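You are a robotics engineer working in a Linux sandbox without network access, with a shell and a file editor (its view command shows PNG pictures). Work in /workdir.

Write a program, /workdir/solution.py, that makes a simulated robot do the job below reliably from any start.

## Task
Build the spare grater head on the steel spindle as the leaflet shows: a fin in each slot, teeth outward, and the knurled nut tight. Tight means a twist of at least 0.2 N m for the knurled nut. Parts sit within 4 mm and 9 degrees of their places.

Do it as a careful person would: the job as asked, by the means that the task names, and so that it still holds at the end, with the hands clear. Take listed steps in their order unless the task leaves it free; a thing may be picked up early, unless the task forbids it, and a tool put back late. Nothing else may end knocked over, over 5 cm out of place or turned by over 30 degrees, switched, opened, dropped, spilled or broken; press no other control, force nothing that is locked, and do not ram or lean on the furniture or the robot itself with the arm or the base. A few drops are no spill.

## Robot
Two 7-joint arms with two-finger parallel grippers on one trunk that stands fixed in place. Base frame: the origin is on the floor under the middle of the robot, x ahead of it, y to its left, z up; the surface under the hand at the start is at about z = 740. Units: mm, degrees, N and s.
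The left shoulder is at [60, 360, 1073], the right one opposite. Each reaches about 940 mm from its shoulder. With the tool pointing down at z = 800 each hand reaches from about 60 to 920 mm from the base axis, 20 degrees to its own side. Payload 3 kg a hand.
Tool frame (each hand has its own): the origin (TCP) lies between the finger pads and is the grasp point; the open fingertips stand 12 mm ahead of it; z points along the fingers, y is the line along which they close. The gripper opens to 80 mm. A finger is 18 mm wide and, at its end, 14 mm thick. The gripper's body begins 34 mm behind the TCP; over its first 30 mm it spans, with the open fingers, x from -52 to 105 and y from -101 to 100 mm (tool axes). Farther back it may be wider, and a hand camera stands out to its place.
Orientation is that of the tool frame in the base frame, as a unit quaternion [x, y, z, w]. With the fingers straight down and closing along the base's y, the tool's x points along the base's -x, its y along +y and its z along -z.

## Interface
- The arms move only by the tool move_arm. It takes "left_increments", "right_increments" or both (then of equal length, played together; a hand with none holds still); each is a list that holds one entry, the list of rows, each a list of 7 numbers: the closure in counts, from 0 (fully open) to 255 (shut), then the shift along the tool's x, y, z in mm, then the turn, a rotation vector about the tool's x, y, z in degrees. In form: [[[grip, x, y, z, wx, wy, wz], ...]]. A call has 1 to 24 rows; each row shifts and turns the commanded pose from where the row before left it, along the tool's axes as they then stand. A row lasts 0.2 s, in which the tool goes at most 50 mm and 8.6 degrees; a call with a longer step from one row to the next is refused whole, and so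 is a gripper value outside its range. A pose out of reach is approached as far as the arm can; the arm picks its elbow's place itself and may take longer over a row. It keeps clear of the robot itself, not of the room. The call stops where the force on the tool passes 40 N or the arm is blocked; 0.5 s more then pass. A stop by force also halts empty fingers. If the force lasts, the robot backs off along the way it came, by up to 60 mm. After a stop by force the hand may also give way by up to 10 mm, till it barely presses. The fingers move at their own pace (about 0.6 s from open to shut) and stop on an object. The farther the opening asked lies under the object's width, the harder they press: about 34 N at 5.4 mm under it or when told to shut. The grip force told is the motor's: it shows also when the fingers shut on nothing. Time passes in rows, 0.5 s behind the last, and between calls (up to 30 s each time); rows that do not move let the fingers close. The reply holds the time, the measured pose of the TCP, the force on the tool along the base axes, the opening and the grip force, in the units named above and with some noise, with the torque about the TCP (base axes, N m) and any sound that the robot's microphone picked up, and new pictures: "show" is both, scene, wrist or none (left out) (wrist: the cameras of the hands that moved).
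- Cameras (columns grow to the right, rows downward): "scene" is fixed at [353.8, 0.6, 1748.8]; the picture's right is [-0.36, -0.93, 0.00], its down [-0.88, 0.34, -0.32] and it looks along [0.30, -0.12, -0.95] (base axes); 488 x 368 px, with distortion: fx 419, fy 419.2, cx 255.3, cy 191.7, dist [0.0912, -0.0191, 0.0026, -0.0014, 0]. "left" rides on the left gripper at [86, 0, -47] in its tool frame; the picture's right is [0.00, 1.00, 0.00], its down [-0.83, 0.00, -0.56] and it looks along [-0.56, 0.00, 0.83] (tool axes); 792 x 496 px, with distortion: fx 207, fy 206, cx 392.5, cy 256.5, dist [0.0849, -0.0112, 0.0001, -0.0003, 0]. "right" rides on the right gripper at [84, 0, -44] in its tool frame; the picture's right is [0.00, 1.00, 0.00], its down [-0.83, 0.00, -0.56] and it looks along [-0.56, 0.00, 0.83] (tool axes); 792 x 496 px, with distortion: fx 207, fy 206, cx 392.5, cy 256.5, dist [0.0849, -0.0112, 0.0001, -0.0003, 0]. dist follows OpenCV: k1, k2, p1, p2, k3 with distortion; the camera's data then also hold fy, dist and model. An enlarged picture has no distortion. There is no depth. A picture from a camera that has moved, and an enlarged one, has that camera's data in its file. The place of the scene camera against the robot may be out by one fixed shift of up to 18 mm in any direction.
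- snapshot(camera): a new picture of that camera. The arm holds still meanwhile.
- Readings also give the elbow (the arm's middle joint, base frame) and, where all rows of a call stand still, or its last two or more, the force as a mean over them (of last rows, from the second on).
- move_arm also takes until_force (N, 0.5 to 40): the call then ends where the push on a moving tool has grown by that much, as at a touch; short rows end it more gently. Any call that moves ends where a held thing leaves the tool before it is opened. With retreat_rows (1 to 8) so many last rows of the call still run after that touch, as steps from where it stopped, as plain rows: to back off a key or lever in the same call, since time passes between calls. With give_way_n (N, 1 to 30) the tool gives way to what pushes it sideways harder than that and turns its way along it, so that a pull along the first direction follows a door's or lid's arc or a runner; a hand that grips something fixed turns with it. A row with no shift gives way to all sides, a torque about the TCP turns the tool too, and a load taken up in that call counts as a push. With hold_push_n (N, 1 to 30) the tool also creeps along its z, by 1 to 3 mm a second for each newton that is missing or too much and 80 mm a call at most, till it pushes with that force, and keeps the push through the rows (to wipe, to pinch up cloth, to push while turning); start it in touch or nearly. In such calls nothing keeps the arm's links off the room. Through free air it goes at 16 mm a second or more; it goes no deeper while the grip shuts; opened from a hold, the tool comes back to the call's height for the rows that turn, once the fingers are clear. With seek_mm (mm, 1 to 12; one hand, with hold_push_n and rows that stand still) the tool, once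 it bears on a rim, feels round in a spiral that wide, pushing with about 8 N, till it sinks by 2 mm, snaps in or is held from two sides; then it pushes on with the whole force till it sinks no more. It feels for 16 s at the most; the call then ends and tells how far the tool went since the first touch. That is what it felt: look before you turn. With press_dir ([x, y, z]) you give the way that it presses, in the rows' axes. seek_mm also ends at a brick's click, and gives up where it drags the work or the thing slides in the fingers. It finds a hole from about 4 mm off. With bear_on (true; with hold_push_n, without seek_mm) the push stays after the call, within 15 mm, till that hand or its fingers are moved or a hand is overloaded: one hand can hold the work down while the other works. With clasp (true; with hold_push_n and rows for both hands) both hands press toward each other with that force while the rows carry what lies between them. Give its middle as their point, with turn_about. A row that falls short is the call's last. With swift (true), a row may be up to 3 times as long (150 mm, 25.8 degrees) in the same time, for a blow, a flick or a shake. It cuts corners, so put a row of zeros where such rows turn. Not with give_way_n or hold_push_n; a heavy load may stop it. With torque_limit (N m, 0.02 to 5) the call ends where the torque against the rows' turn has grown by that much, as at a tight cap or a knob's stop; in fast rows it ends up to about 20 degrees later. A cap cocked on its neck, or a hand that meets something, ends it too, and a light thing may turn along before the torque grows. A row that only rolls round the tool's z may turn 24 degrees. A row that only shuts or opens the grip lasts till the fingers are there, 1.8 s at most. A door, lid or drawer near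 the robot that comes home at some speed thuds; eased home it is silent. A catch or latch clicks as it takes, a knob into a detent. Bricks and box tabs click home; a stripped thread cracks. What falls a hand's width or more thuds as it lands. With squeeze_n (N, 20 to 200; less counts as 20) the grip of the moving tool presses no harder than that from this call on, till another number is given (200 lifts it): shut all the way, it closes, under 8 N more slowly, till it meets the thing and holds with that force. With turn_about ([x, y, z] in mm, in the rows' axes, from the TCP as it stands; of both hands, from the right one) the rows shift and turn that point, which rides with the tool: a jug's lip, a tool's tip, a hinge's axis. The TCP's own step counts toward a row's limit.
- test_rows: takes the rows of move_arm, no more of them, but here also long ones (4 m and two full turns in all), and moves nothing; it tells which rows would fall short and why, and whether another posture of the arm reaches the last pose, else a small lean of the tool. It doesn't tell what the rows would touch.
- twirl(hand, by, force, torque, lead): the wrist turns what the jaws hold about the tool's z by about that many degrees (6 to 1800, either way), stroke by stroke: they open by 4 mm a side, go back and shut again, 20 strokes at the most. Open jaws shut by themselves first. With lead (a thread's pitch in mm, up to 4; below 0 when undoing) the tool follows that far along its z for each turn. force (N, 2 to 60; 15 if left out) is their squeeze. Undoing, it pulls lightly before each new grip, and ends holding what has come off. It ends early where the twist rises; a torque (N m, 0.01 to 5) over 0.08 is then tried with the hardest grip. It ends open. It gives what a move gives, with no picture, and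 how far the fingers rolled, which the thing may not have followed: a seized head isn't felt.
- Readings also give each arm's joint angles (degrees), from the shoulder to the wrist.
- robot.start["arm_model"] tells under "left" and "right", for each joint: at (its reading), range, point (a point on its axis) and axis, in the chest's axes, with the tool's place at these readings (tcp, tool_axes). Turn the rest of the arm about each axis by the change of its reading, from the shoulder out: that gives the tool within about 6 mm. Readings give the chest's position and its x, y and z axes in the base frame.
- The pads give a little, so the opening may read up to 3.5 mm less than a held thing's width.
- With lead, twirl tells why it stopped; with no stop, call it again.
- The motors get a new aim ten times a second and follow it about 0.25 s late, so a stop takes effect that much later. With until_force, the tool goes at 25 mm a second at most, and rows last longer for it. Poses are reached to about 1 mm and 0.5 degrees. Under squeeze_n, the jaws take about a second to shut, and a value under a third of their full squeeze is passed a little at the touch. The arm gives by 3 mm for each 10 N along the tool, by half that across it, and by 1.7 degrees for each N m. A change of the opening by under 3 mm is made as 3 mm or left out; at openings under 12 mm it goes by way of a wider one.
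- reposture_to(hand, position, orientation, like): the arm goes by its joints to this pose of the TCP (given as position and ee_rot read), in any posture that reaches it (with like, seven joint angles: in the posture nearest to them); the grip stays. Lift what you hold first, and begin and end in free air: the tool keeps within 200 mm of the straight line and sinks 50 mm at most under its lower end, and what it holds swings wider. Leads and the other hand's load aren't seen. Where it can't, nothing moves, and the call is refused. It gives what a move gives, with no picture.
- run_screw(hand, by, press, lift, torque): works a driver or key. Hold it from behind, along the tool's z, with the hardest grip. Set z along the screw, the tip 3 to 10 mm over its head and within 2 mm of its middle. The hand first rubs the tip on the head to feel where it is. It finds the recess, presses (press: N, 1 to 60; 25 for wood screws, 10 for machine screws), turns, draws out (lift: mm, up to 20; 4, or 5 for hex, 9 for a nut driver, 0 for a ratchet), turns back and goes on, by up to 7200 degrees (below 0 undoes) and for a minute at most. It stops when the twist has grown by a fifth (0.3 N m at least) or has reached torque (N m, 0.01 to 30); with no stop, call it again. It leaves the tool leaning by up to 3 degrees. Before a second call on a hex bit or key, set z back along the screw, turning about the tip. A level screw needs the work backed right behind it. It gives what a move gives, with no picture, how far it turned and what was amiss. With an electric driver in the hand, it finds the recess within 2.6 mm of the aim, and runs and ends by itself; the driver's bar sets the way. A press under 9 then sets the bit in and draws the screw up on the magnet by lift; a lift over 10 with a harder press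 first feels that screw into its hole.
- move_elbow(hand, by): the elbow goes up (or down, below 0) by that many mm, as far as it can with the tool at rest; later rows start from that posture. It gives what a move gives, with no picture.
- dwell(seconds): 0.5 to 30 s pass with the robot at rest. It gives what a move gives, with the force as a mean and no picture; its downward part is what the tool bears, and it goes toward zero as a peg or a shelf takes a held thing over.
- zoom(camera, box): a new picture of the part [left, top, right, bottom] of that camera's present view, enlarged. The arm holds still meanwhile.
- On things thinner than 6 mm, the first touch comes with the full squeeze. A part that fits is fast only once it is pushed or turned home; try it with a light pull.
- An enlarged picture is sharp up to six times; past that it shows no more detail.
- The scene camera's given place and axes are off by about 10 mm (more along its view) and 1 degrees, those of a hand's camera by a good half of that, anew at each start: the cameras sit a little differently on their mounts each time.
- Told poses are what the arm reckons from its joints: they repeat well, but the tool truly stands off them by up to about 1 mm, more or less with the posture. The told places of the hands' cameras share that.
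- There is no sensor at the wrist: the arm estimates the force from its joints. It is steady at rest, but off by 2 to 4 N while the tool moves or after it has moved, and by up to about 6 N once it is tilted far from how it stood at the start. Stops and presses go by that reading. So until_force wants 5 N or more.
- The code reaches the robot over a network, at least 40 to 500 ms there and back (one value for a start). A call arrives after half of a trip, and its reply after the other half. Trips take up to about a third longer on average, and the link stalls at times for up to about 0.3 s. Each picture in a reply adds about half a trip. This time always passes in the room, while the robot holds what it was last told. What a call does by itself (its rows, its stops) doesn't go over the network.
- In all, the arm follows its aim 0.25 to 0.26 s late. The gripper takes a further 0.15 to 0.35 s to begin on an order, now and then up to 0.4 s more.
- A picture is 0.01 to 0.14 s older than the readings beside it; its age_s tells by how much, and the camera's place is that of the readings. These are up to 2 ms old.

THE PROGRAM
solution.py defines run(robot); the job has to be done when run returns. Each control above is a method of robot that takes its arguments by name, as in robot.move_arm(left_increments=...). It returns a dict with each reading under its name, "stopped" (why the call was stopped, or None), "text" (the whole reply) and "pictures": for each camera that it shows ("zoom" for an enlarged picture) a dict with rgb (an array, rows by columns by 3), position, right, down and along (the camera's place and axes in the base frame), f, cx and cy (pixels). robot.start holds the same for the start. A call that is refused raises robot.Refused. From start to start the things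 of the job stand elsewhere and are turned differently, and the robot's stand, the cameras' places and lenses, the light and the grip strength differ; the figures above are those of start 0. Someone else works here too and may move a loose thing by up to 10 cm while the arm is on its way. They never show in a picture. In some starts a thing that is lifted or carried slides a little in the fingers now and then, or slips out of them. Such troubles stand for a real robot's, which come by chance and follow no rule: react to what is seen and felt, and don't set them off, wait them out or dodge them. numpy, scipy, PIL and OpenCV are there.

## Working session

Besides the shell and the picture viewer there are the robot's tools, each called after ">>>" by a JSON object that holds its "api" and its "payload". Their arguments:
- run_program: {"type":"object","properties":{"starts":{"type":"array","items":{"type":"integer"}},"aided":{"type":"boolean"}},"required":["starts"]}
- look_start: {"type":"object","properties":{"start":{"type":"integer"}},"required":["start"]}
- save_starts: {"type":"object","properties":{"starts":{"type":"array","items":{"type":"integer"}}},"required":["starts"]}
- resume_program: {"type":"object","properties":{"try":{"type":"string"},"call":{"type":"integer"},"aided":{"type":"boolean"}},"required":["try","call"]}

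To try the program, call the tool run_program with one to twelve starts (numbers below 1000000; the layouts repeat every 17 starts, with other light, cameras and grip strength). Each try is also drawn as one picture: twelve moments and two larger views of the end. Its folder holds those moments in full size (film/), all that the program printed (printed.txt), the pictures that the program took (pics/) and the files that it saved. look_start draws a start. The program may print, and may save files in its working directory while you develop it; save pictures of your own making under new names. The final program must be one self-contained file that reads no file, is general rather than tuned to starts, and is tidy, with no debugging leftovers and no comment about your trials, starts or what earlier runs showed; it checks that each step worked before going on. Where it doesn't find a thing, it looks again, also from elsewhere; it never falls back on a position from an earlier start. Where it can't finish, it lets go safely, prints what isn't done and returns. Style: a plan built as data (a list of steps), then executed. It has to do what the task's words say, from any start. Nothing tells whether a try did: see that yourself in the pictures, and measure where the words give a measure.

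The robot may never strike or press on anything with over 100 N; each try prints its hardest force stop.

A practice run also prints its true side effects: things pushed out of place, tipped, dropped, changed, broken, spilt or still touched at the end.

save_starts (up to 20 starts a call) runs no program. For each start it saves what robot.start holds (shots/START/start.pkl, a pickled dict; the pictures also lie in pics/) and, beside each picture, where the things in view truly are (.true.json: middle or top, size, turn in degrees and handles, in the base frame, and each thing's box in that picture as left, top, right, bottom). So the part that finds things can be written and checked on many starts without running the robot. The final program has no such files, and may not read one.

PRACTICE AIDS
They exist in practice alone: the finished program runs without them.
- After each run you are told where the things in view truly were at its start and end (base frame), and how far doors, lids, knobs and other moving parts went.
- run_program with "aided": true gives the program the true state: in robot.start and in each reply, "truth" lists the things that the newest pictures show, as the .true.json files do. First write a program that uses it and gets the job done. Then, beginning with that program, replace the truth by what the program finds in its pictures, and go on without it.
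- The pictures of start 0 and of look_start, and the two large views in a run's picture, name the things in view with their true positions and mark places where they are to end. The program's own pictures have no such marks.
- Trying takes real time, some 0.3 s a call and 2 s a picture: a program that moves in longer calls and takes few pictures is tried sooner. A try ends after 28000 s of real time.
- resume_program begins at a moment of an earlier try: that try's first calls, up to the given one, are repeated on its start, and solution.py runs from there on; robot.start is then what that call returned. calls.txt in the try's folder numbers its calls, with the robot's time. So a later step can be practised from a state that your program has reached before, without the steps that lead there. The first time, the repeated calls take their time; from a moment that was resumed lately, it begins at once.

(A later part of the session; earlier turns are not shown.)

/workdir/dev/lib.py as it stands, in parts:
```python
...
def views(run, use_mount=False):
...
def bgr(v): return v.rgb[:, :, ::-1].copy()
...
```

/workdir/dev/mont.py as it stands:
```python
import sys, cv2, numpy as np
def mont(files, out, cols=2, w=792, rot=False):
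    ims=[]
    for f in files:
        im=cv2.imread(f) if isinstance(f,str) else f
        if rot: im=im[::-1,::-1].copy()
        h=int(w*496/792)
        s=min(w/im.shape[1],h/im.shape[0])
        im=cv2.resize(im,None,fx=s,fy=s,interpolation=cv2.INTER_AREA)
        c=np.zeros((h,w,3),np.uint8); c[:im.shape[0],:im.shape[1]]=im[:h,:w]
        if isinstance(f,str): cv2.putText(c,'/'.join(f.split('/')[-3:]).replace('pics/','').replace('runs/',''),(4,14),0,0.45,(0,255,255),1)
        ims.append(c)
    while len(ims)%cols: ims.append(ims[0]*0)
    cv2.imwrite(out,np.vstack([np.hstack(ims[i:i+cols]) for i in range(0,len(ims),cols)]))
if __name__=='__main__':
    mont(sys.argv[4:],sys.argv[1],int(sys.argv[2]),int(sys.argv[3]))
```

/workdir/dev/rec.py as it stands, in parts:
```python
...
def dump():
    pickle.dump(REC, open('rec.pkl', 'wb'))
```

```bash
cd /workdir; cat dev/collect.py dev/t10.py dev/t8.py; cat shots/1/pics/*scene.true.json | head -c 3500; ls shots shots/1 shots/1/pics runs/013_start1
```

```text
def ball(c, r):
    return np.array(c, float) + r * np.vstack([np.eye(3), -np.eye(3)])

def run(robot):
    try: run1(robot)
    finally: dump()

def run1(robot):
    R, L = Hand(robot, 'right'), Hand(robot, 'left')
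    T = {}
    def note(reply):
        for t in reply['truth']:
            k = t['name'] if t['name'] != 'toothed fin' else ('fin', tuple(t['centre']))
            T[k] = t
    note(robot.start); REC.append(dict(tag='truth', T=T))
    park = {'right': np.array([380, -330, 1100, 0, 0.]), 'left': np.array([380, 330, 1100, 0, 0.])}
    def snap(h, tag):
        r = robot.snapshot(camera=h.side); note(r); keep(tag, View(h, r['pictures'][h.side]))
    for h in (R, L):
        h.go(park[h.side])
        for w in (80, 24):
            h.jaws(w)
            keep(f'pads{w}', h.zoom(carry(h.tool, [[x, y, z] for x in (-14, 14) for y in (-w / 2 - 22, w / 2 + 22) for z in (-14, 18)])))
        h.jaws(80)
    for h, poses in ((R, ([520, -260, 1080, 0, 20], [760, -220, 1080, 120, 25])), (L, ([520, 120, 1080, 0, 20], [760, 120, 1080, -120, 25]))):
        for p in poses:
            h.go(p); snap(h, 'survey')
        h.go(park[h.side])
    S = np.array(T['steel spindle']['centre'], float); S[2] = 752
    for h in (L, R):
        az = bearing(S - h.shoulder)
        for dy, lean, elev in ((-65, 0, 50), (0, -8, 42), (65, 0, 50), (10, 0, 70)):
            yaw = az + dy
            eye = S - heading(yaw) * 265 / np.tan(np.radians(elev)) + [0, 0, 265]
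            if not h.move(pose_for(eye, h.mount[:3, 3], yaw, lean)): print('short', h.side, dy)
            keep('foot', h.zoom(S + [[x, y, z] for x in (-48, 48) for y in (-48, 48) for z in (-12, 20)]))
            if dy in (-65, 65): keep('tip', h.zoom(ball(S + [0, 0, 130], 22)))
        h.go(park[h.side])
    def hover(h, name, tag, r, yaw, lean, height, back):
        if name not in T: print('missing', name); return
        c = np.array(T[name]['centre'], float)
        p = np.r_[c - heading(yaw) * back + [0, 0, height], yaw, lean]
        h.move(np.r_[h.pose[:2], 1000, h.pose[3:]]); h.move(np.r_[p[:2], 1000, p[3:]]); 
        if not h.move(p): print('short', name)
        keep(tag, h.zoom(ball(c, r)), truth=T[name])
    for name, tag, r in (('slotted hub', 'hub', 36), ('nose cap', 'cap', 28), ('knurled nut', 'nut', 22)):
        if name in T:
            az = bearing(np.array(T[name]['centre']) - R.shoulder)
            hover(R, name, tag, r, az, -10, 190, 90)
    fins = sorted([k for k in T if k[0] == 'fin'], key=lambda k: k[1][1])
    for k in (fins[0], fins[len(fins) // 2]):
        hover(R, k, 'fin', 38, T[k]['yaw'] % 360 - 180, 0, 160, 90)
        c = np.array(T[k]['centre'], float); yaw = T[k]['yaw'] % 360 - 180
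        R.go(np.r_[c - heading(yaw) * 7 + [0, 0, 160], yaw, 0]) if abs(c[0] - S[0]) > 75 else None
        if abs(c[0] - S[0]) > 120:
            R.jaws(16); R.go(np.r_[c - heading(yaw) * 7 + [0, 0, 50], yaw, 0], until_force=8)
            keep('finlow', R.zoom(ball(c, 34)), truth=T[k]); R.jaws(80)
    R.move(np.r_[R.pose[:2], 1000, R.pose[3:]]); R.go(park['right'])
    for name, tag, r in (('brass back plate', 'plate', 38), ('fibre washer', 'washer', 18)):
        hover(L, name, tag, r, -20, -10, 180, 90)
    L.go(park['left'])
from lib import *
import time
cal=pickle.load(open('tmp/cal2.pkl','rb')); ims=[]
things={'steel spindle':(box(40,40),['pine'],range(-45,45,5)),'fin holder':(box(25,155),['pine'],range(90,270,2)),'washer rest':(box(75,40),['walnut','gold','red'],range(-90,90,4)),
 'brass back plate':(disc(29),['gold'],(0,)),'slotted hub':(disc(28),['blue'],(0,)),'nose cap':(disc(21),['blue'],(0,)),'fibre washer':(disc(11),['red'],(0,)),'knurled nut':(disc(14),['gold'],(0,))}
for st in (0,1,2,3,4,5,6,7,8,10,11,12):
    V,H,T=views(f'runs/013_start{st}'); t=time.time()
    for side,h in H.items(): h.mount=frame([0,0,.4])@h.told_mount@nudge(cal[st,side][:6])
    tops=[TopView(v,740) for v in V if v.tag=='survey']; o=f'{st:2d}'; blocks=[]
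    for n,(ol,c,y) in things.items():
        P=likely_places(tops,[],ol,c,y); e=np.hypot(*(np.array(P[0][:2])-T[n]['centre'][:2])) if n in T else -1
        o+=' | %s %4.1f %.2f %.2f'%(n.split()[-1][:3],e,P[0][3],P[1][3] if len(P)>1 else 0)
        F=frame([*P[0][:2],0],P[0][2]); blocks.append((carry(F,ol),{'steel spindle':752,'fin holder':754,'washer rest':748}.get(n,760)))
        if n=='steel spindle': blocks+=[(carry(F,box(16,68)),746),(carry(F,disc(14)),808),(carry(F,disc(6)),898)]
        if n=='fin holder': blocks+=[(carry(F@frame([0,38*k-133,0]),box(14,2,6.5)),800) for k in range(8)]
    print(o,round(time.time()-t,1))
    Hh=Heights(clutter_heights(tops,blocks,740),blocks).widened[...,0]
    im=cv2.applyColorMap(np.uint8(np.clip(np.sqrt((Hh-740.5)/300),0,1)*255),cv2.COLORMAP_TURBO)
    ims.append(np.ascontiguousarray(im[::-1,::-1]))
mont(ims,'tmp/m.png',4,500)
from lib import *
cal=pickle.load(open('tmp/cal2.pkl','rb'))
ims={}; acc={}
for st in (0,1,2,3,4,5,6,7,8,10,11,12):
    V,H,T=views(f'runs/013_start{st}')
    for side,h in H.items(): h.mount=frame([0,0,.4])@h.told_mount@nudge(cal[st,side][:6])
    for v in V:
        if v.tag not in ('hub','cap','nut','plate','washer'): continue
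        sh=globals()[v.tag.upper()]; t=v.rec['truth']; c=np.r_[t['centre'][:2],t['foot_top_z'][0]]
        sc=lambda n:[(v,sh,inverse(v.camera)@frame(n[:3],n[3]))]
        n,q=fit(sc,np.r_[c,t['yaw']],[5,5,.01,3],hunt=40)
        s=Sight(*sc(n)[0]); s.match(8); X=sc(n)[0][2]
        r=np.hypot(*s.points[:,:2].T); z=s.points[:,2]
        rings=[tuple(p) for p in sh.profile]+[(np.hypot(*m[0,:2]),m[0,2]) for m in sh.marks[:1] if v.tag!='hub']
        lab=[(abs(r-a)<1e-4)&(abs(z-b)<1e-4) for a,b in rings]
        rad=s.points*[1,1,0]/r[:,None]
        def res(p):
            P=s.points+np.r_[p[:2],0]
            for k,l in enumerate(lab): P=P+l[:,None]*(rad*p[2+2*k]+[0,0,p[3+2*k]])
            return np.r_[s.weight*((v.lens.pixels(carry(X,P))-s.found)*s.across).sum(1),p[2:]*1.0,p[:2]*.1,p[3+2*(len(sh.profile)-1)]*100]
        p=least_squares(res,np.zeros(2+2*len(lab)),loss='soft_l1',f_scale=.7).x
        e=carry(frame(n[:3],n[3]),np.r_[p[:2],0])-c; yaw=yaw_of(v.tool)
        acc.setdefault(v.tag,[]).append(np.r_[q,e@heading(yaw),e@heading(yaw+90),wrap(n[3]-t['yaw'],90),(p[2:].reshape(-1,2)+rings).ravel()])
        im=bgr(v); u=s.pixels.mean(0).astype(int); dots(im,s.pixels[::2],r=.7)
        hw=int(abs(s.pixels-u).max()*1.25); im=cv2.getRectSubPix(im,(int(hw*3.2),hw*2),(float(u[0]),float(u[1])))
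        if st in (0,2,4,8): ims.setdefault(v.tag,[]).append(np.ascontiguousarray(im[::-1,::-1]))
for k,a in acc.items(): print(k,np.median(a,0),'\n   ',np.std(a,0),np.min(a,0)[0])
mont(sum(ims.values(),[]),'tmp/m.png',4,500)
{"time_s": 0.0, "things": [{"name": "brass back plate", "centre": [606.0, 74.0, 760.0], "size": [58.0, 58.0, 4.0], "yaw": 10.0, "tilt": 0, "foot_top_z": [758.0, 762.0], "box": [107, 204, 136, 232]}, {"name": "slotted hub", "centre": [699.0, -168.0, 747.0], "size": [56.0, 56.0, 14.0], "yaw": 116.0, "tilt": 0, "foot_top_z": [740.0, 754.0], "box": [210, 139, 236, 164]}, {"name": "toothed fin", "centre": [528.0, -59.0, 772.0], "size": [26.0, 2.0, 56.0], "yaw": 178.0, "tilt": 0, "foot_top_z": [744.0, 800.0], "box": [191, 222, 196, 239]}, {"name": "toothed fin", "centre": [527.0, -97.0, 772.0], "size": [26.0, 2.0, 56.0], "yaw": 178.0, "tilt": 0, "foot_top_z": [744.0, 800.0]}, {"name": "toothed fin", "centre": [526.0, -135.0, 772.0], "size": [26.0, 2.0, 56.0], "yaw": 178.0, "tilt": 0, "foot_top_z": [744.0, 800.0], "box": [228, 213, 232, 229]}, {"name": "toothed fin", "centre": [525.0, -173.0, 772.0], "size": [26.0, 2.0, 56.0], "yaw": 178.0, "tilt": 0, "foot_top_z": [744.0, 800.0], "box": [246, 208, 250, 225]}, {"name": "toothed fin", "centre": [524.0, -211.0, 772.0], "size": [26.0, 2.0, 56.0], "yaw": 178.0, "tilt": 0, "foot_top_z": [744.0, 800.0], "box": [264, 203, 268, 220]}, {"name": "toothed fin", "centre": [523.0, -249.0, 772.0], "size": [26.0, 2.0, 56.0], "yaw": 178.0, "tilt": 0, "foot_top_z": [744.0, 800.0], "box": [281, 199, 286, 216]}, {"name": "toothed fin", "centre": [522.0, -287.0, 772.0], "size": [26.0, 2.0, 56.0], "yaw": 178.0, "tilt": 0, "foot_top_z": [744.0, 800.0], "box": [298, 194, 304, 211]}, {"name": "toothed fin", "centre": [521.0, -325.0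, 772.0], "size": [26.0, 2.0, 56.0], "yaw": 178.0, "tilt": 0, "foot_top_z": [744.0, 800.0], "box": [315, 190, 321, 207]}, {"name": "nose cap", "centre": [398.0, -33.0, 749.0], "size": [41.0, 41.0, 18.0], "yaw": -46.0, "tilt": 0, "foot_top_z": [740.0, 758.0], "box": [188, 291, 210, 313]}, {"name": "fibre washer", "centre": [532.0, 61.0, 759.0], "size": [22.0, 22.0, 2.0], "yaw": 10.0, "tilt": 0, "foot_top_z": [758.0, 760.0], "box": [129, 245, 141, 256]}, {"name": "knurled nut", "centre": [683.0, -246.0, 750.0], "size": [27.0, 27.0, 20.0], "yaw": -114.0, "tilt": 0, "foot_top_z": [740.0, 759.0], "box": [253, 142, 265, 155]}, {"name": "perforated sleeve", "centre": [545.0, 235.0, 769.0], "size": [79.0, 79.0, 58.0], "yaw": 0.0, "tilt": 0, "foot_top_z": [740.0, 798.0]}, {"name": "washer rest", "centre": [571.0, 68.0, 749.0], "size": [80.0, 150.0, 18.0], "yaw": -80.0, "tilt": 0, "foot_top_z": [740.0, 758.0], "box": [97, 196, 162, 277]}, {"name": "steel spindle", "centre": [635.0, -95.0, 825.0], "size": [24.0, 24.0, 146.0], "yaw": -90.0, "tilt": 0, "foot_top_z": [752.0, 898.0], "box": [190, 155, 202, 182]}]}runs/013_start1:
calls.txt
film
film.png
pics
printed.txt
rec.pkl
solution.py

shots:
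0
1
10
11
12
13
14
15
16
2
3
4
5
6
7
8
9

shots/1:
pics
start.pkl

shots/1/pics:
000_left.json
000_left.png
000_left.true.json
000_right.json
000_right.png
000_right.true.json
000_scene.json
000_scene.png
000_scene.true.json
```

View /workdir/start0/pics/000_scene.png

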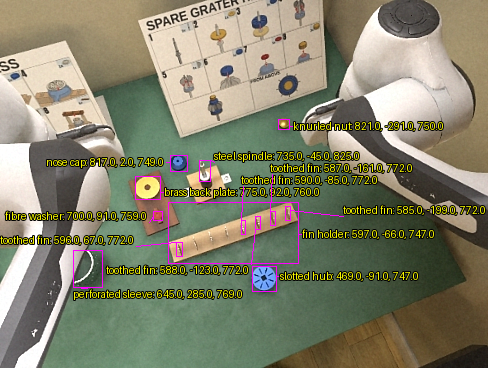

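```bash
cd /workdir; export OMP_NUM_THREADS=1; cat > dev/layouts.py <<'E'
import json,glob,numpy as np,pickle,re
L={}
for st in range(17):
    T={}
    for f in glob.glob(f'shots/{st}/pics/*.true.json'):
        for t in json.load(open(f))['things']:
            k=t['name'] if t['name']!='toothed fin' else ('fin',tuple(t['centre']))
            T[k]=t
    try:
        R=pickle.load(open(f'runs/013_start{st}/rec.pkl','rb'))
        for k,t in R[0]['T'].items(): T.setdefault(k,t)
    except Exception as e: pass
    L[st]=T
pickle.dump(L,open('tmp/layouts.pkl','wb'))
for st,T in L.items():
    o=f'{st:2d}'
    for n in ('steel spindle','brass back plate','fibre washer','slotted hub','nose cap','knurled nut','fin holder','perforated sleeve'):
        o+=' %s(%s)'%(n.split()[-1][:3],'%d,%d'%tuple(T[n]['centre'][:2]) if n in T else '?')
    f=[t for k,t in T.items() if k[0]=='fin']
    o+=' nf%d yaw%d c(%d,%d)'%(len(f),f[0]['yaw'],*np.mean([t['centre'][:2] for t in f],0))
    print(o)
print({k for T in L.values() for k in T if k[0]!='fin'})
E
python3 dev/layouts.py; python3 -c "
import pickle
s=pickle.load(open('/workdir/shots/1/start.pkl','rb'));print(s.keys());print(s['arm_model']['right']);print(s['right_joint angles'],s['left_joint angles'],s['right_position'],s['left_position'])
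for i in range(17):
    s=pickle.load(open(f'/workdir/shots/{i}/start.pkl','rb'));print(i,s['right_position'],s['left_position'],s['right_joint angles'],s['chest position'])
"
```

```text
 0 spi(735,-45) pla(775,92) was(700,91) hub(469,-91) cap(817,2) nut(821,-291) hol(597,-66) sle(645,285) nf8 yaw178 c(590,-66)
 1 spi(635,-95) pla(606,74) was(532,61) hub(699,-168) cap(398,-33) nut(683,-246) hol(531,-193) sle(545,235) nf8 yaw178 c(524,-192)
 2 spi(735,-45) pla(762,122) was(687,124) hub(584,-277) cap(807,-266) nut(738,-236) hol(586,-52) sle(645,285) nf8 yaw173 c(579,-51)
 3 spi(735,-95) pla(803,87) was(728,85) hub(719,-345) cap(761,-260) nut(529,-141) hol(605,12) sle(645,235) nf8 yaw-175 c(598,11)
 4 spi(685,-45) pla(735,72) was(660,69) hub(471,-198) cap(752,-132) nut(690,-307) hol(556,26) sle(595,285) nf8 yaw-174 c(549,25)
 5 spi(685,-45) pla(727,130) was(652,125) hub(603,-307) cap(626,-147) nut(434,-79) hol(549,-9) sle(595,285) nf8 yaw-177 c(542,-9)
 6 spi(685,-45) pla(762,118) was(688,132) hub(616,-328) cap(805,17) nut(700,-261) hol(558,-58) sle(595,285) nf8 yaw179 c(551,-58)
 7 spi(735,-95) pla(819,17) was(745,14) hub(687,-353) cap(775,-236) nut(600,-269) hol(567,-65) sle(645,235) nf8 yaw-166 c(560,-66)
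 8 spi(685,-95) pla(760,43) was(689,67) hub(541,-273) cap(634,-272) nut(760,-147) hol(530,-17) sle(595,235) nf8 yaw176 c(523,-16)
 9 spi(785,-45) pla(862,104) was(788,118) hub(564,-212) cap(850,-280) nut(840,-166) hol(680,-116) sle(695,285) nf8 yaw167 c(673,-114)
10 spi(635,-45) pla(647,137) was(572,138) hub(623,-174) cap(394,47) nut(579,54) hol(?) sle(545,285) nf8 yaw177 c(499,-81)
11 spi(685,-45) pla(624,126) was(556,96) hub(767,67) cap(697,-162) nut(601,-369) hol(577,-170) sle(595,285) nf8 yaw-170 c(571,-170)
12 spi(635,-95) pla(713,46) was(641,64) hub(395,-85) cap(381,-218) nut(651,-206) hol(510,-95) sle(545,235) nf8 yaw-179 c(503,-95)
13 spi(?) pla(697,17) was(622,15) hub(653,-267) cap(733,-142) nut(763,-61) hol(?) sle(545,185) nf8 yaw175 c(474,-144)
14 spi(685,-45) pla(749,96) was(676,111) hub(713,-170) cap(736,-294) nut(656,-306) hol(562,-102) sle(?) nf8 yaw172 c(555,-101)
15 spi(?) pla(709,110) was(638,86) hub(666,-194) cap(565,-281) nut(709,-275) hol(?) sle(595,285) nf8 yaw176 c(529,-28)
16 spi(785,-45) pla(831,70) was(760,93) hub(767,-222) cap(822,-146) nut(562,-97) hol(650,-80) sle(695,285) nf8 yaw174 c(643,-79)
{'knurled nut', 'steel spindle', 'fibre washer', 'perforated sleeve', 'slotted hub', 'press leaflet', 'nose cap', 'head leaflet', 'brass back plate', 'fin holder', 'washer rest', 'drain disc', 'steel cup'}
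dict_keys(['stopped', 'text', 'clock', 'left_position', 'left_ee_rot', 'left_wrist_force', 'left_wrist_torque', 'left_opening', 'left_gripper_force', 'left_joint angles', 'left_elbow', 'right_position', 'right_ee_rot', 'right_wrist_force', 'right_wrist_torque', 'right_opening', 'right_gripper_force', 'right_joint angles', 'right_elbow', 'chest position', 'chest axes', 'pictures', 'arm_model'])
{'at': [-6.48, -24.62, 0.1, 143.4, 0.03, 61.2, -6.39], 'range': [[-164.0, 164.0], [-99.0, 99.0], [-164.0, 164.0], [6.0, 174.0], [-164.0, 164.0], [-33.0, 179.0], [-209.0, 119.0]], 'point': [[60.0, -360.0, 0.0], [60.0, -360.0, 0.0], [-70.8, -345.1, 287.3], [3.7, -353.5, 321.6], [377.7, -395.4, 209.1], [377.7, -395.4, 209.1], [465.2, -405.3, 102.1]], 'axis': [[0.0, 0.0, 1.0], [0.1129, 0.9936, 0.0], [-0.414, 0.047, 0.9091], [0.1113, 0.9938, -0.0007], [0.871, -0.0979, -0.4814], [0.1116, 0.9938, -0.0003], [0.0004, -0.0003, -1.0]], 'slides': [False, False, False, False, False, False, False], 'tcp': [465.2, -405.3, 2.1], 'tool_axes': [[-1.0, 0.0003, -0.0004], [0.0003, 1.0, -0.0003], [0.0004, -0.0003, -1.0]]}
[-6.5, -24.6, 0.1, 143.4, 0.0, 61.2, -6.4] [22.3, -8.5, 5.3, 126.8, 0.9, 61.6, 27.0] [465.1, -405.3, 1075.1] [502.9, 127.0, 1081.1]
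0 [623.2, -310.1, 1055.2] [659.5, 165.5, 1144.0] [5.6, 3.8, -0.6, 116.1, 0.0, 60.0, 5.1] [0.0, -0.3, 1073.0]
1 [465.1, -405.3, 1075.1] [502.9, 127.0, 1081.1] [-6.5, -24.6, 0.1, 143.4, 0.0, 61.2, -6.4] [-0.0, 0.2, 1073.0]
2 [574.6, -244.6, 1103.1] [547.3, 147.2, 1069.3] [7.1, -4.7, 5.4, 119.2, 0.5, 65.6, 12.3] [0.2, -0.0, 1073.0]
3 [565.5, -328.3, 1123.5] [533.3, 187.1, 1106.7] [-0.4, -9.1, 3.8, 121.1, 0.6, 68.0, 3.0] [0.0, -0.0, 1073.0]
4 [528.3, -317.7, 1075.7] [577.7, 223.3, 1122.0] [0.5, -13.4, 4.4, 132.8, 1.2, 60.5, 4.1] [0.1, 0.1, 1073.0]
5 [474.2, -266.3, 1069.5] [638.4, 192.2, 1089.4] [6.1, -21.3, 6.3, 141.2, 2.6, 60.0, 10.6] [-0.3, 0.0, 1073.1]
6 [614.0, -284.4, 1086.2] [629.1, 202.4, 1132.8] [5.2, 1.4, 2.6, 114.6, -0.1, 64.1, 7.8] [0.1, 0.0, 1072.9]
7 [446.1, -310.4, 1077.6] [626.6, 200.0, 1133.0] [2.3, -28.3, 4.6, 145.9, 2.6, 62.5, 5.2] [0.2, 0.1, 1073.3]
8 [540.7, -351.5, 1046.3] [666.0, 176.2, 1072.8] [0.8, -9.7, 0.2, 133.6, 0.1, 56.1, 1.0] [-0.0, 0.1, 1073.1]
9 [520.7, -251.3, 1074.1] [615.3, 131.0, 1073.0] [6.1, -12.8, 6.8, 132.4, 1.9, 60.3, 11.8] [0.0, -0.2, 1072.9]
10 [499.8, -254.6, 1059.2] [654.7, 173.8, 1053.7] [5.6, -15.7, 7.5, 137.5, 2.4, 58.0, 11.5] [-0.3, -0.1, 1073.0]
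11 [566.6, -384.9, 1047.0] [637.5, 167.6, 1069.9] [-3.7, -5.4, 0.9, 128.6, 0.1, 56.8, -2.9] [0.1, -0.1, 1072.9]
12 [443.9, -316.9, 1149.7] [606.5, 176.1, 1142.6] [1.3, -31.4, 4.2, 137.7, 2.3, 73.6, 4.4] [0.0, 0.1, 1073.0]
13 [516.4, -285.8, 1151.5] [536.5, 168.2, 1059.9] [3.7, -17.5, 4.9, 125.5, 1.5, 72.0, 7.9] [-0.2, -0.1, 1073.0]
14 [537.7, -323.9, 1124.9] [406.4, 56.1, 1110.0] [-0.6, -14.0, 4.5, 125.9, 1.2, 68.0, 3.3] [-0.1, 0.1, 1072.8]
15 [461.3, -249.8, 1056.8] [505.7, 215.1, 1072.7] [7.9, -22.1, 7.2, 143.8, 3.2, 58.2, 12.8] [0.1, 0.0, 1073.0]
16 [618.5, -261.4, 1150.0] [550.3, 164.2, 1144.6] [5.9, 0.9, 4.2, 105.7, -0.1, 73.4, 10.1] [-0.2, 0.2, 1073.1]
```

```bash
cd /workdir; cat runs/011_start1/solution.py | tail -120; tail -30 runs/011_start1/calls.txt | cut -c1-220
```

```text
        r2 = x * x + y * y; k = 1 + d[0] * r2 + d[1] * r2 ** 2 + d[4] * r2 ** 3
        x, y = x * k + 2 * d[2] * x * y + d[3] * (r2 + 2 * x * x), y * k + d[2] * (r2 + 2 * y * y) + 2 * d[3] * x * y
    return np.stack([pic['cx'] + pic['f'] * x, pic['cy'] + pic.get('fy', pic['f']) * y], -1)

def truth(robot):
    T = {}
    for t in robot.start['truth']:
        T.setdefault(t['name'], []).append(t)
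    return T

LOG = []
def campose(robot, A):
    p, R = A.meas()
    pic = dict(robot.start['pictures'][A.side]); pic.pop('rgb')
    p0 = np.array(robot.start[A.side + '_position']); R0 = Rot.from_quat(robot.start[A.side + '_ee_rot']).as_matrix()
    M = R @ R0.T
    pic['position'] = p + M @ (pic['position'] - p0)
    for k in ('right', 'down', 'along'): pic[k] = M @ pic[k]
    return pic

def shot(robot, A, name, P, half):
    pic = campose(robot, A)
    u, v = project(pic, np.array(P, float))[0]
    dist = (np.array(P) - pic['position']) @ pic['along']
    h = max(41, half * 207 / dist); w = h * 1.6
    box = [max(0, u - w), max(0, v - h), min(791, u + w), min(495, v + h)]
    r = robot.zoom(camera=A.side, box=[int(b) for b in box])
    z = r['pictures']['zoom']
    cv2.imwrite(f'z_{name}.png', z['rgb'][::-1, ::-1, ::-1])
    LOG.append((name, z, {k: v for k, v in A.last.items() if k not in ('pictures',)}, {k: v for k, v in r.items() if k != 'pictures'}))

def view(A, P, dist, yaw, elev, off=12):
    R = down(yaw, elev - 55.8 - off)
    d = np.array([np.cos(np.radians(elev)) * np.cos(np.radians(yaw)), np.cos(np.radians(elev)) * np.sin(np.radians(yaw)), -np.sin(np.radians(elev))])
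    cam = np.array(P) - d * dist
    return cam - R @ np.array([84, 0, -44.]), R

class Arm2(Arm):
    def __init__(s, robot, side, yaw=0.0):
        Arm.__init__(s, robot, side); s.yaw = yaw; s.sync()
    def sync(s):
        s.p, s.R = s.meas()
        y = np.degrees(np.arctan2(-s.R[0, 1], s.R[1, 1])); s.yaw += (y - s.yaw + 180) % 360 - 180
        B = down(s.yaw).T @ s.R; s.pitch = np.degrees(np.arctan2(B[0, 2], B[2, 2]))
    def to(s, p, yaw=None, pitch=None, step=40, grip=None, extra=0, **kw):
        yaw = s.yaw if yaw is None else yaw; pitch = s.pitch if pitch is None else pitch
        p = np.array(p, float); p0, y0, t0 = s.p.copy(), s.yaw, s.pitch
        n = int(max(1, np.ceil(np.linalg.norm(p - p0) / step), np.ceil(np.hypot(yaw - y0, pitch - t0) / 8)))
        rows = []
        for k in range(1, n + 1):
            a = k / n
            rows += s.rows(p0 + a * (p - p0), down(y0 + a * (yaw - y0), t0 + a * (pitch - t0)), 49, 8.5, grip)
        rows += [[s.grip, 0, 0, 0, 0, 0, 0]] * extra
        s.yaw, s.pitch = yaw, pitch
        for i in range(0, len(rows), 24):
            s.last = s.r.move_arm(**{s.side + '_increments': [rows[i:i + 24]]}, **kw)
            if s.last['stopped']:
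                print('  stopped:', s.last['stopped']); s.sync(); break
        m, R = s.meas()
        if np.linalg.norm(m - s.p) > 2.5:
            print('  short', np.round(s.p, 1), m, s.last[s.side + '_joint angles'], s.last['text'].split('chest axes')[-1][40:]); s.sync()
        return s.last
    def look(s, name, P, half, dist, yaw, elev, off=12, zsafe=None):
        p, R = view(s, P, dist, yaw, elev, off)
        if zsafe:
            s.to([s.p[0], s.p[1], max(s.p[2], zsafe)])
            s.to([p[0], p[1], max(p[2], zsafe)], yaw, elev - 55.8 - off)
        s.to(p, yaw, elev - 55.8 - off, extra=2)
        shot(s.r, s, name, P, half)
    def say(s, tag=''):
        L = s.last; h = s.side
        print(tag, L['clock'], L[h + '_position'], 'F', L[h + '_wrist_force'], 'T', L[h + '_wrist_torque'], 'op', L[h + '_opening'], L[h + '_gripper_force'], L[h + '_joint angles'], [l for l in L['text'].split('\n') if not l.startswith(('left', 'right', 'chest', 'clock'))])
    def jaws(s, w, **kw):
        s.to(s.p, grip=int(round(255 * (1 - w / 80))), **kw)
def tr(robot, name):
    r = robot.snapshot(camera='scene')
    print('   truth', [(t['name'], t['centre'], t['yaw'], t['tilt']) for t in r['truth'] if t['name'] in name])

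def campose(robot, A):
    p, R = A.meas()
    return dict(position=p + R @ [85, 0, -46.], right=R @ [0, 1., 0], down=R @ [-.827, 0, -.562], along=R @ [-.562, 0, .827], f=207, fy=206, cx=392.5, cy=256.5, dist=[0.0849, -0.0112, 0.0001, -0.0003, 0])

def run(robot):
    T = truth(robot)
    A = Arm2(robot, 'right'); B = Arm2(robot, 'left')
    S = np.array([635, -95, 0.])
    B.to([450, 380, 1050], -90, 0)
    A.to([450, -200, 1000])
    def where(name):
        for cam in ('right', 'scene'):
            for t in robot.snapshot(camera=cam)['truth']:
                if t['name'] == name: print('  at', t['centre'], A.p); return np.array(t['centre'], float)
    def fetch(name, z, w):
        C = np.array(T[name][0]['centre']); C[2] = z
        for h in (1000, 950, 900, 860, 830, 800):
            A.to([C[0], C[1], h], 0, 0, grip=int(255 * (1 - w / 80))); C = where(name); C[2] = z
        A.to(C + [0, 0, 40]); A.to(C, step=10, until_force=8)
        A.jaws(0); A.say(name)
        A.to(C + [0, 0, 20], step=10); A.to([C[0], C[1], 1000])
        shot(robot, A, name[:4] + 'B', A.p + [0, 0, -5], 25)
    def under(name, h):
        A.to([520, -120, 1080], 90, -60)
        B.look(name + 'under', A.p + [0, 0, -5], h, 260, -90, 5, -22)
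        A.to([520, -120, 1080], 90, -85)
        shot(robot, B, name + 'under2', A.p, h)
        A.to([520, -120, 1080], 90, -35)
        shot(robot, B, name + 'under3', A.p, h)
        A.to([520, -120, 1080], 90, 0)
        shot(robot, B, name + 'side', A.p, h)
        B.to([450, 380, 1050], -90, 0)
        A.to([520, -120, 1080], 0, 0)
    fetch('nose cap', 754, 60)
    under('cap', 25)
    A.to(S + [0, 0, 925], extra=2); shot(robot, A, 'c0', S + [0, 0, 905], 30)
    A.to(S + [0, 0, 870], step=3, until_force=6); A.say('cap down')
    shot(robot, A, 'c1', S + [0, 0, 880], 30)
    A.jaws(55); A.to(A.p + [0, 0, 40]); tr(robot, 'nose cap')
    shot(robot, A, 'c2', S + [0, 0, 880], 30)
    A.to(A.p + [0, 0, 40])
    pickle.dump(LOG, open('log.pkl', 'wb'))
11 12.9 s move_arm
12 13.2 s snapshot
13 14.3 s move_arm
14 14.6 s snapshot
15 15.7 s move_arm
16 18.1 s move_arm
17 20.3 s move_arm
18 21.5 s move_arm
19 23.5 s move_arm
20 23.8 s zoom
21 27.5 s move_arm
22 30.5 s move_arm
23 30.8 s zoom
24 32.5 s move_arm
25 32.8 s zoom
26 35.1 s move_arm
27 35.4 s zoom
28 37.3 s move_arm
29 37.6 s zoom
30 40.3 s move_arm
31 43.5 s move_arm
32 45.7 s move_arm
33 45.9 s zoom
34 50.3 s move_arm
35 50.6 s zoom
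36 52.2 s move_arm
37 53.2 s move_arm
38 53.5 s snapshot
39 53.9 s zoom
40 55.0 s move_arm
```

```bash
cd /workdir; export OMP_NUM_THREADS=1; cat > dev/t11.py <<'E'
from lib import *
ims=[]
for st in (0,4):
    V,H,T=views(f'runs/013_start{st}')
    for tag in ('fin','finlow','washer','tip'):
        v=[v for v in V if v.tag==tag]
        if v: ims.append(np.ascontiguousarray(bgr(v[0])[::-1,::-1]))
    v=[v for v in V if v.tag=='plate']; ims.append(np.ascontiguousarray(bgr(v[0])[::-1,::-1]))
    v=[v for v in V if v.tag=='survey']; ims.append(np.ascontiguousarray(bgr(v[2])[::-1,::-1]))
mont(ims,'tmp/m.png',3,640)
E
python3 dev/t11.py
```

```text
(no output)
```

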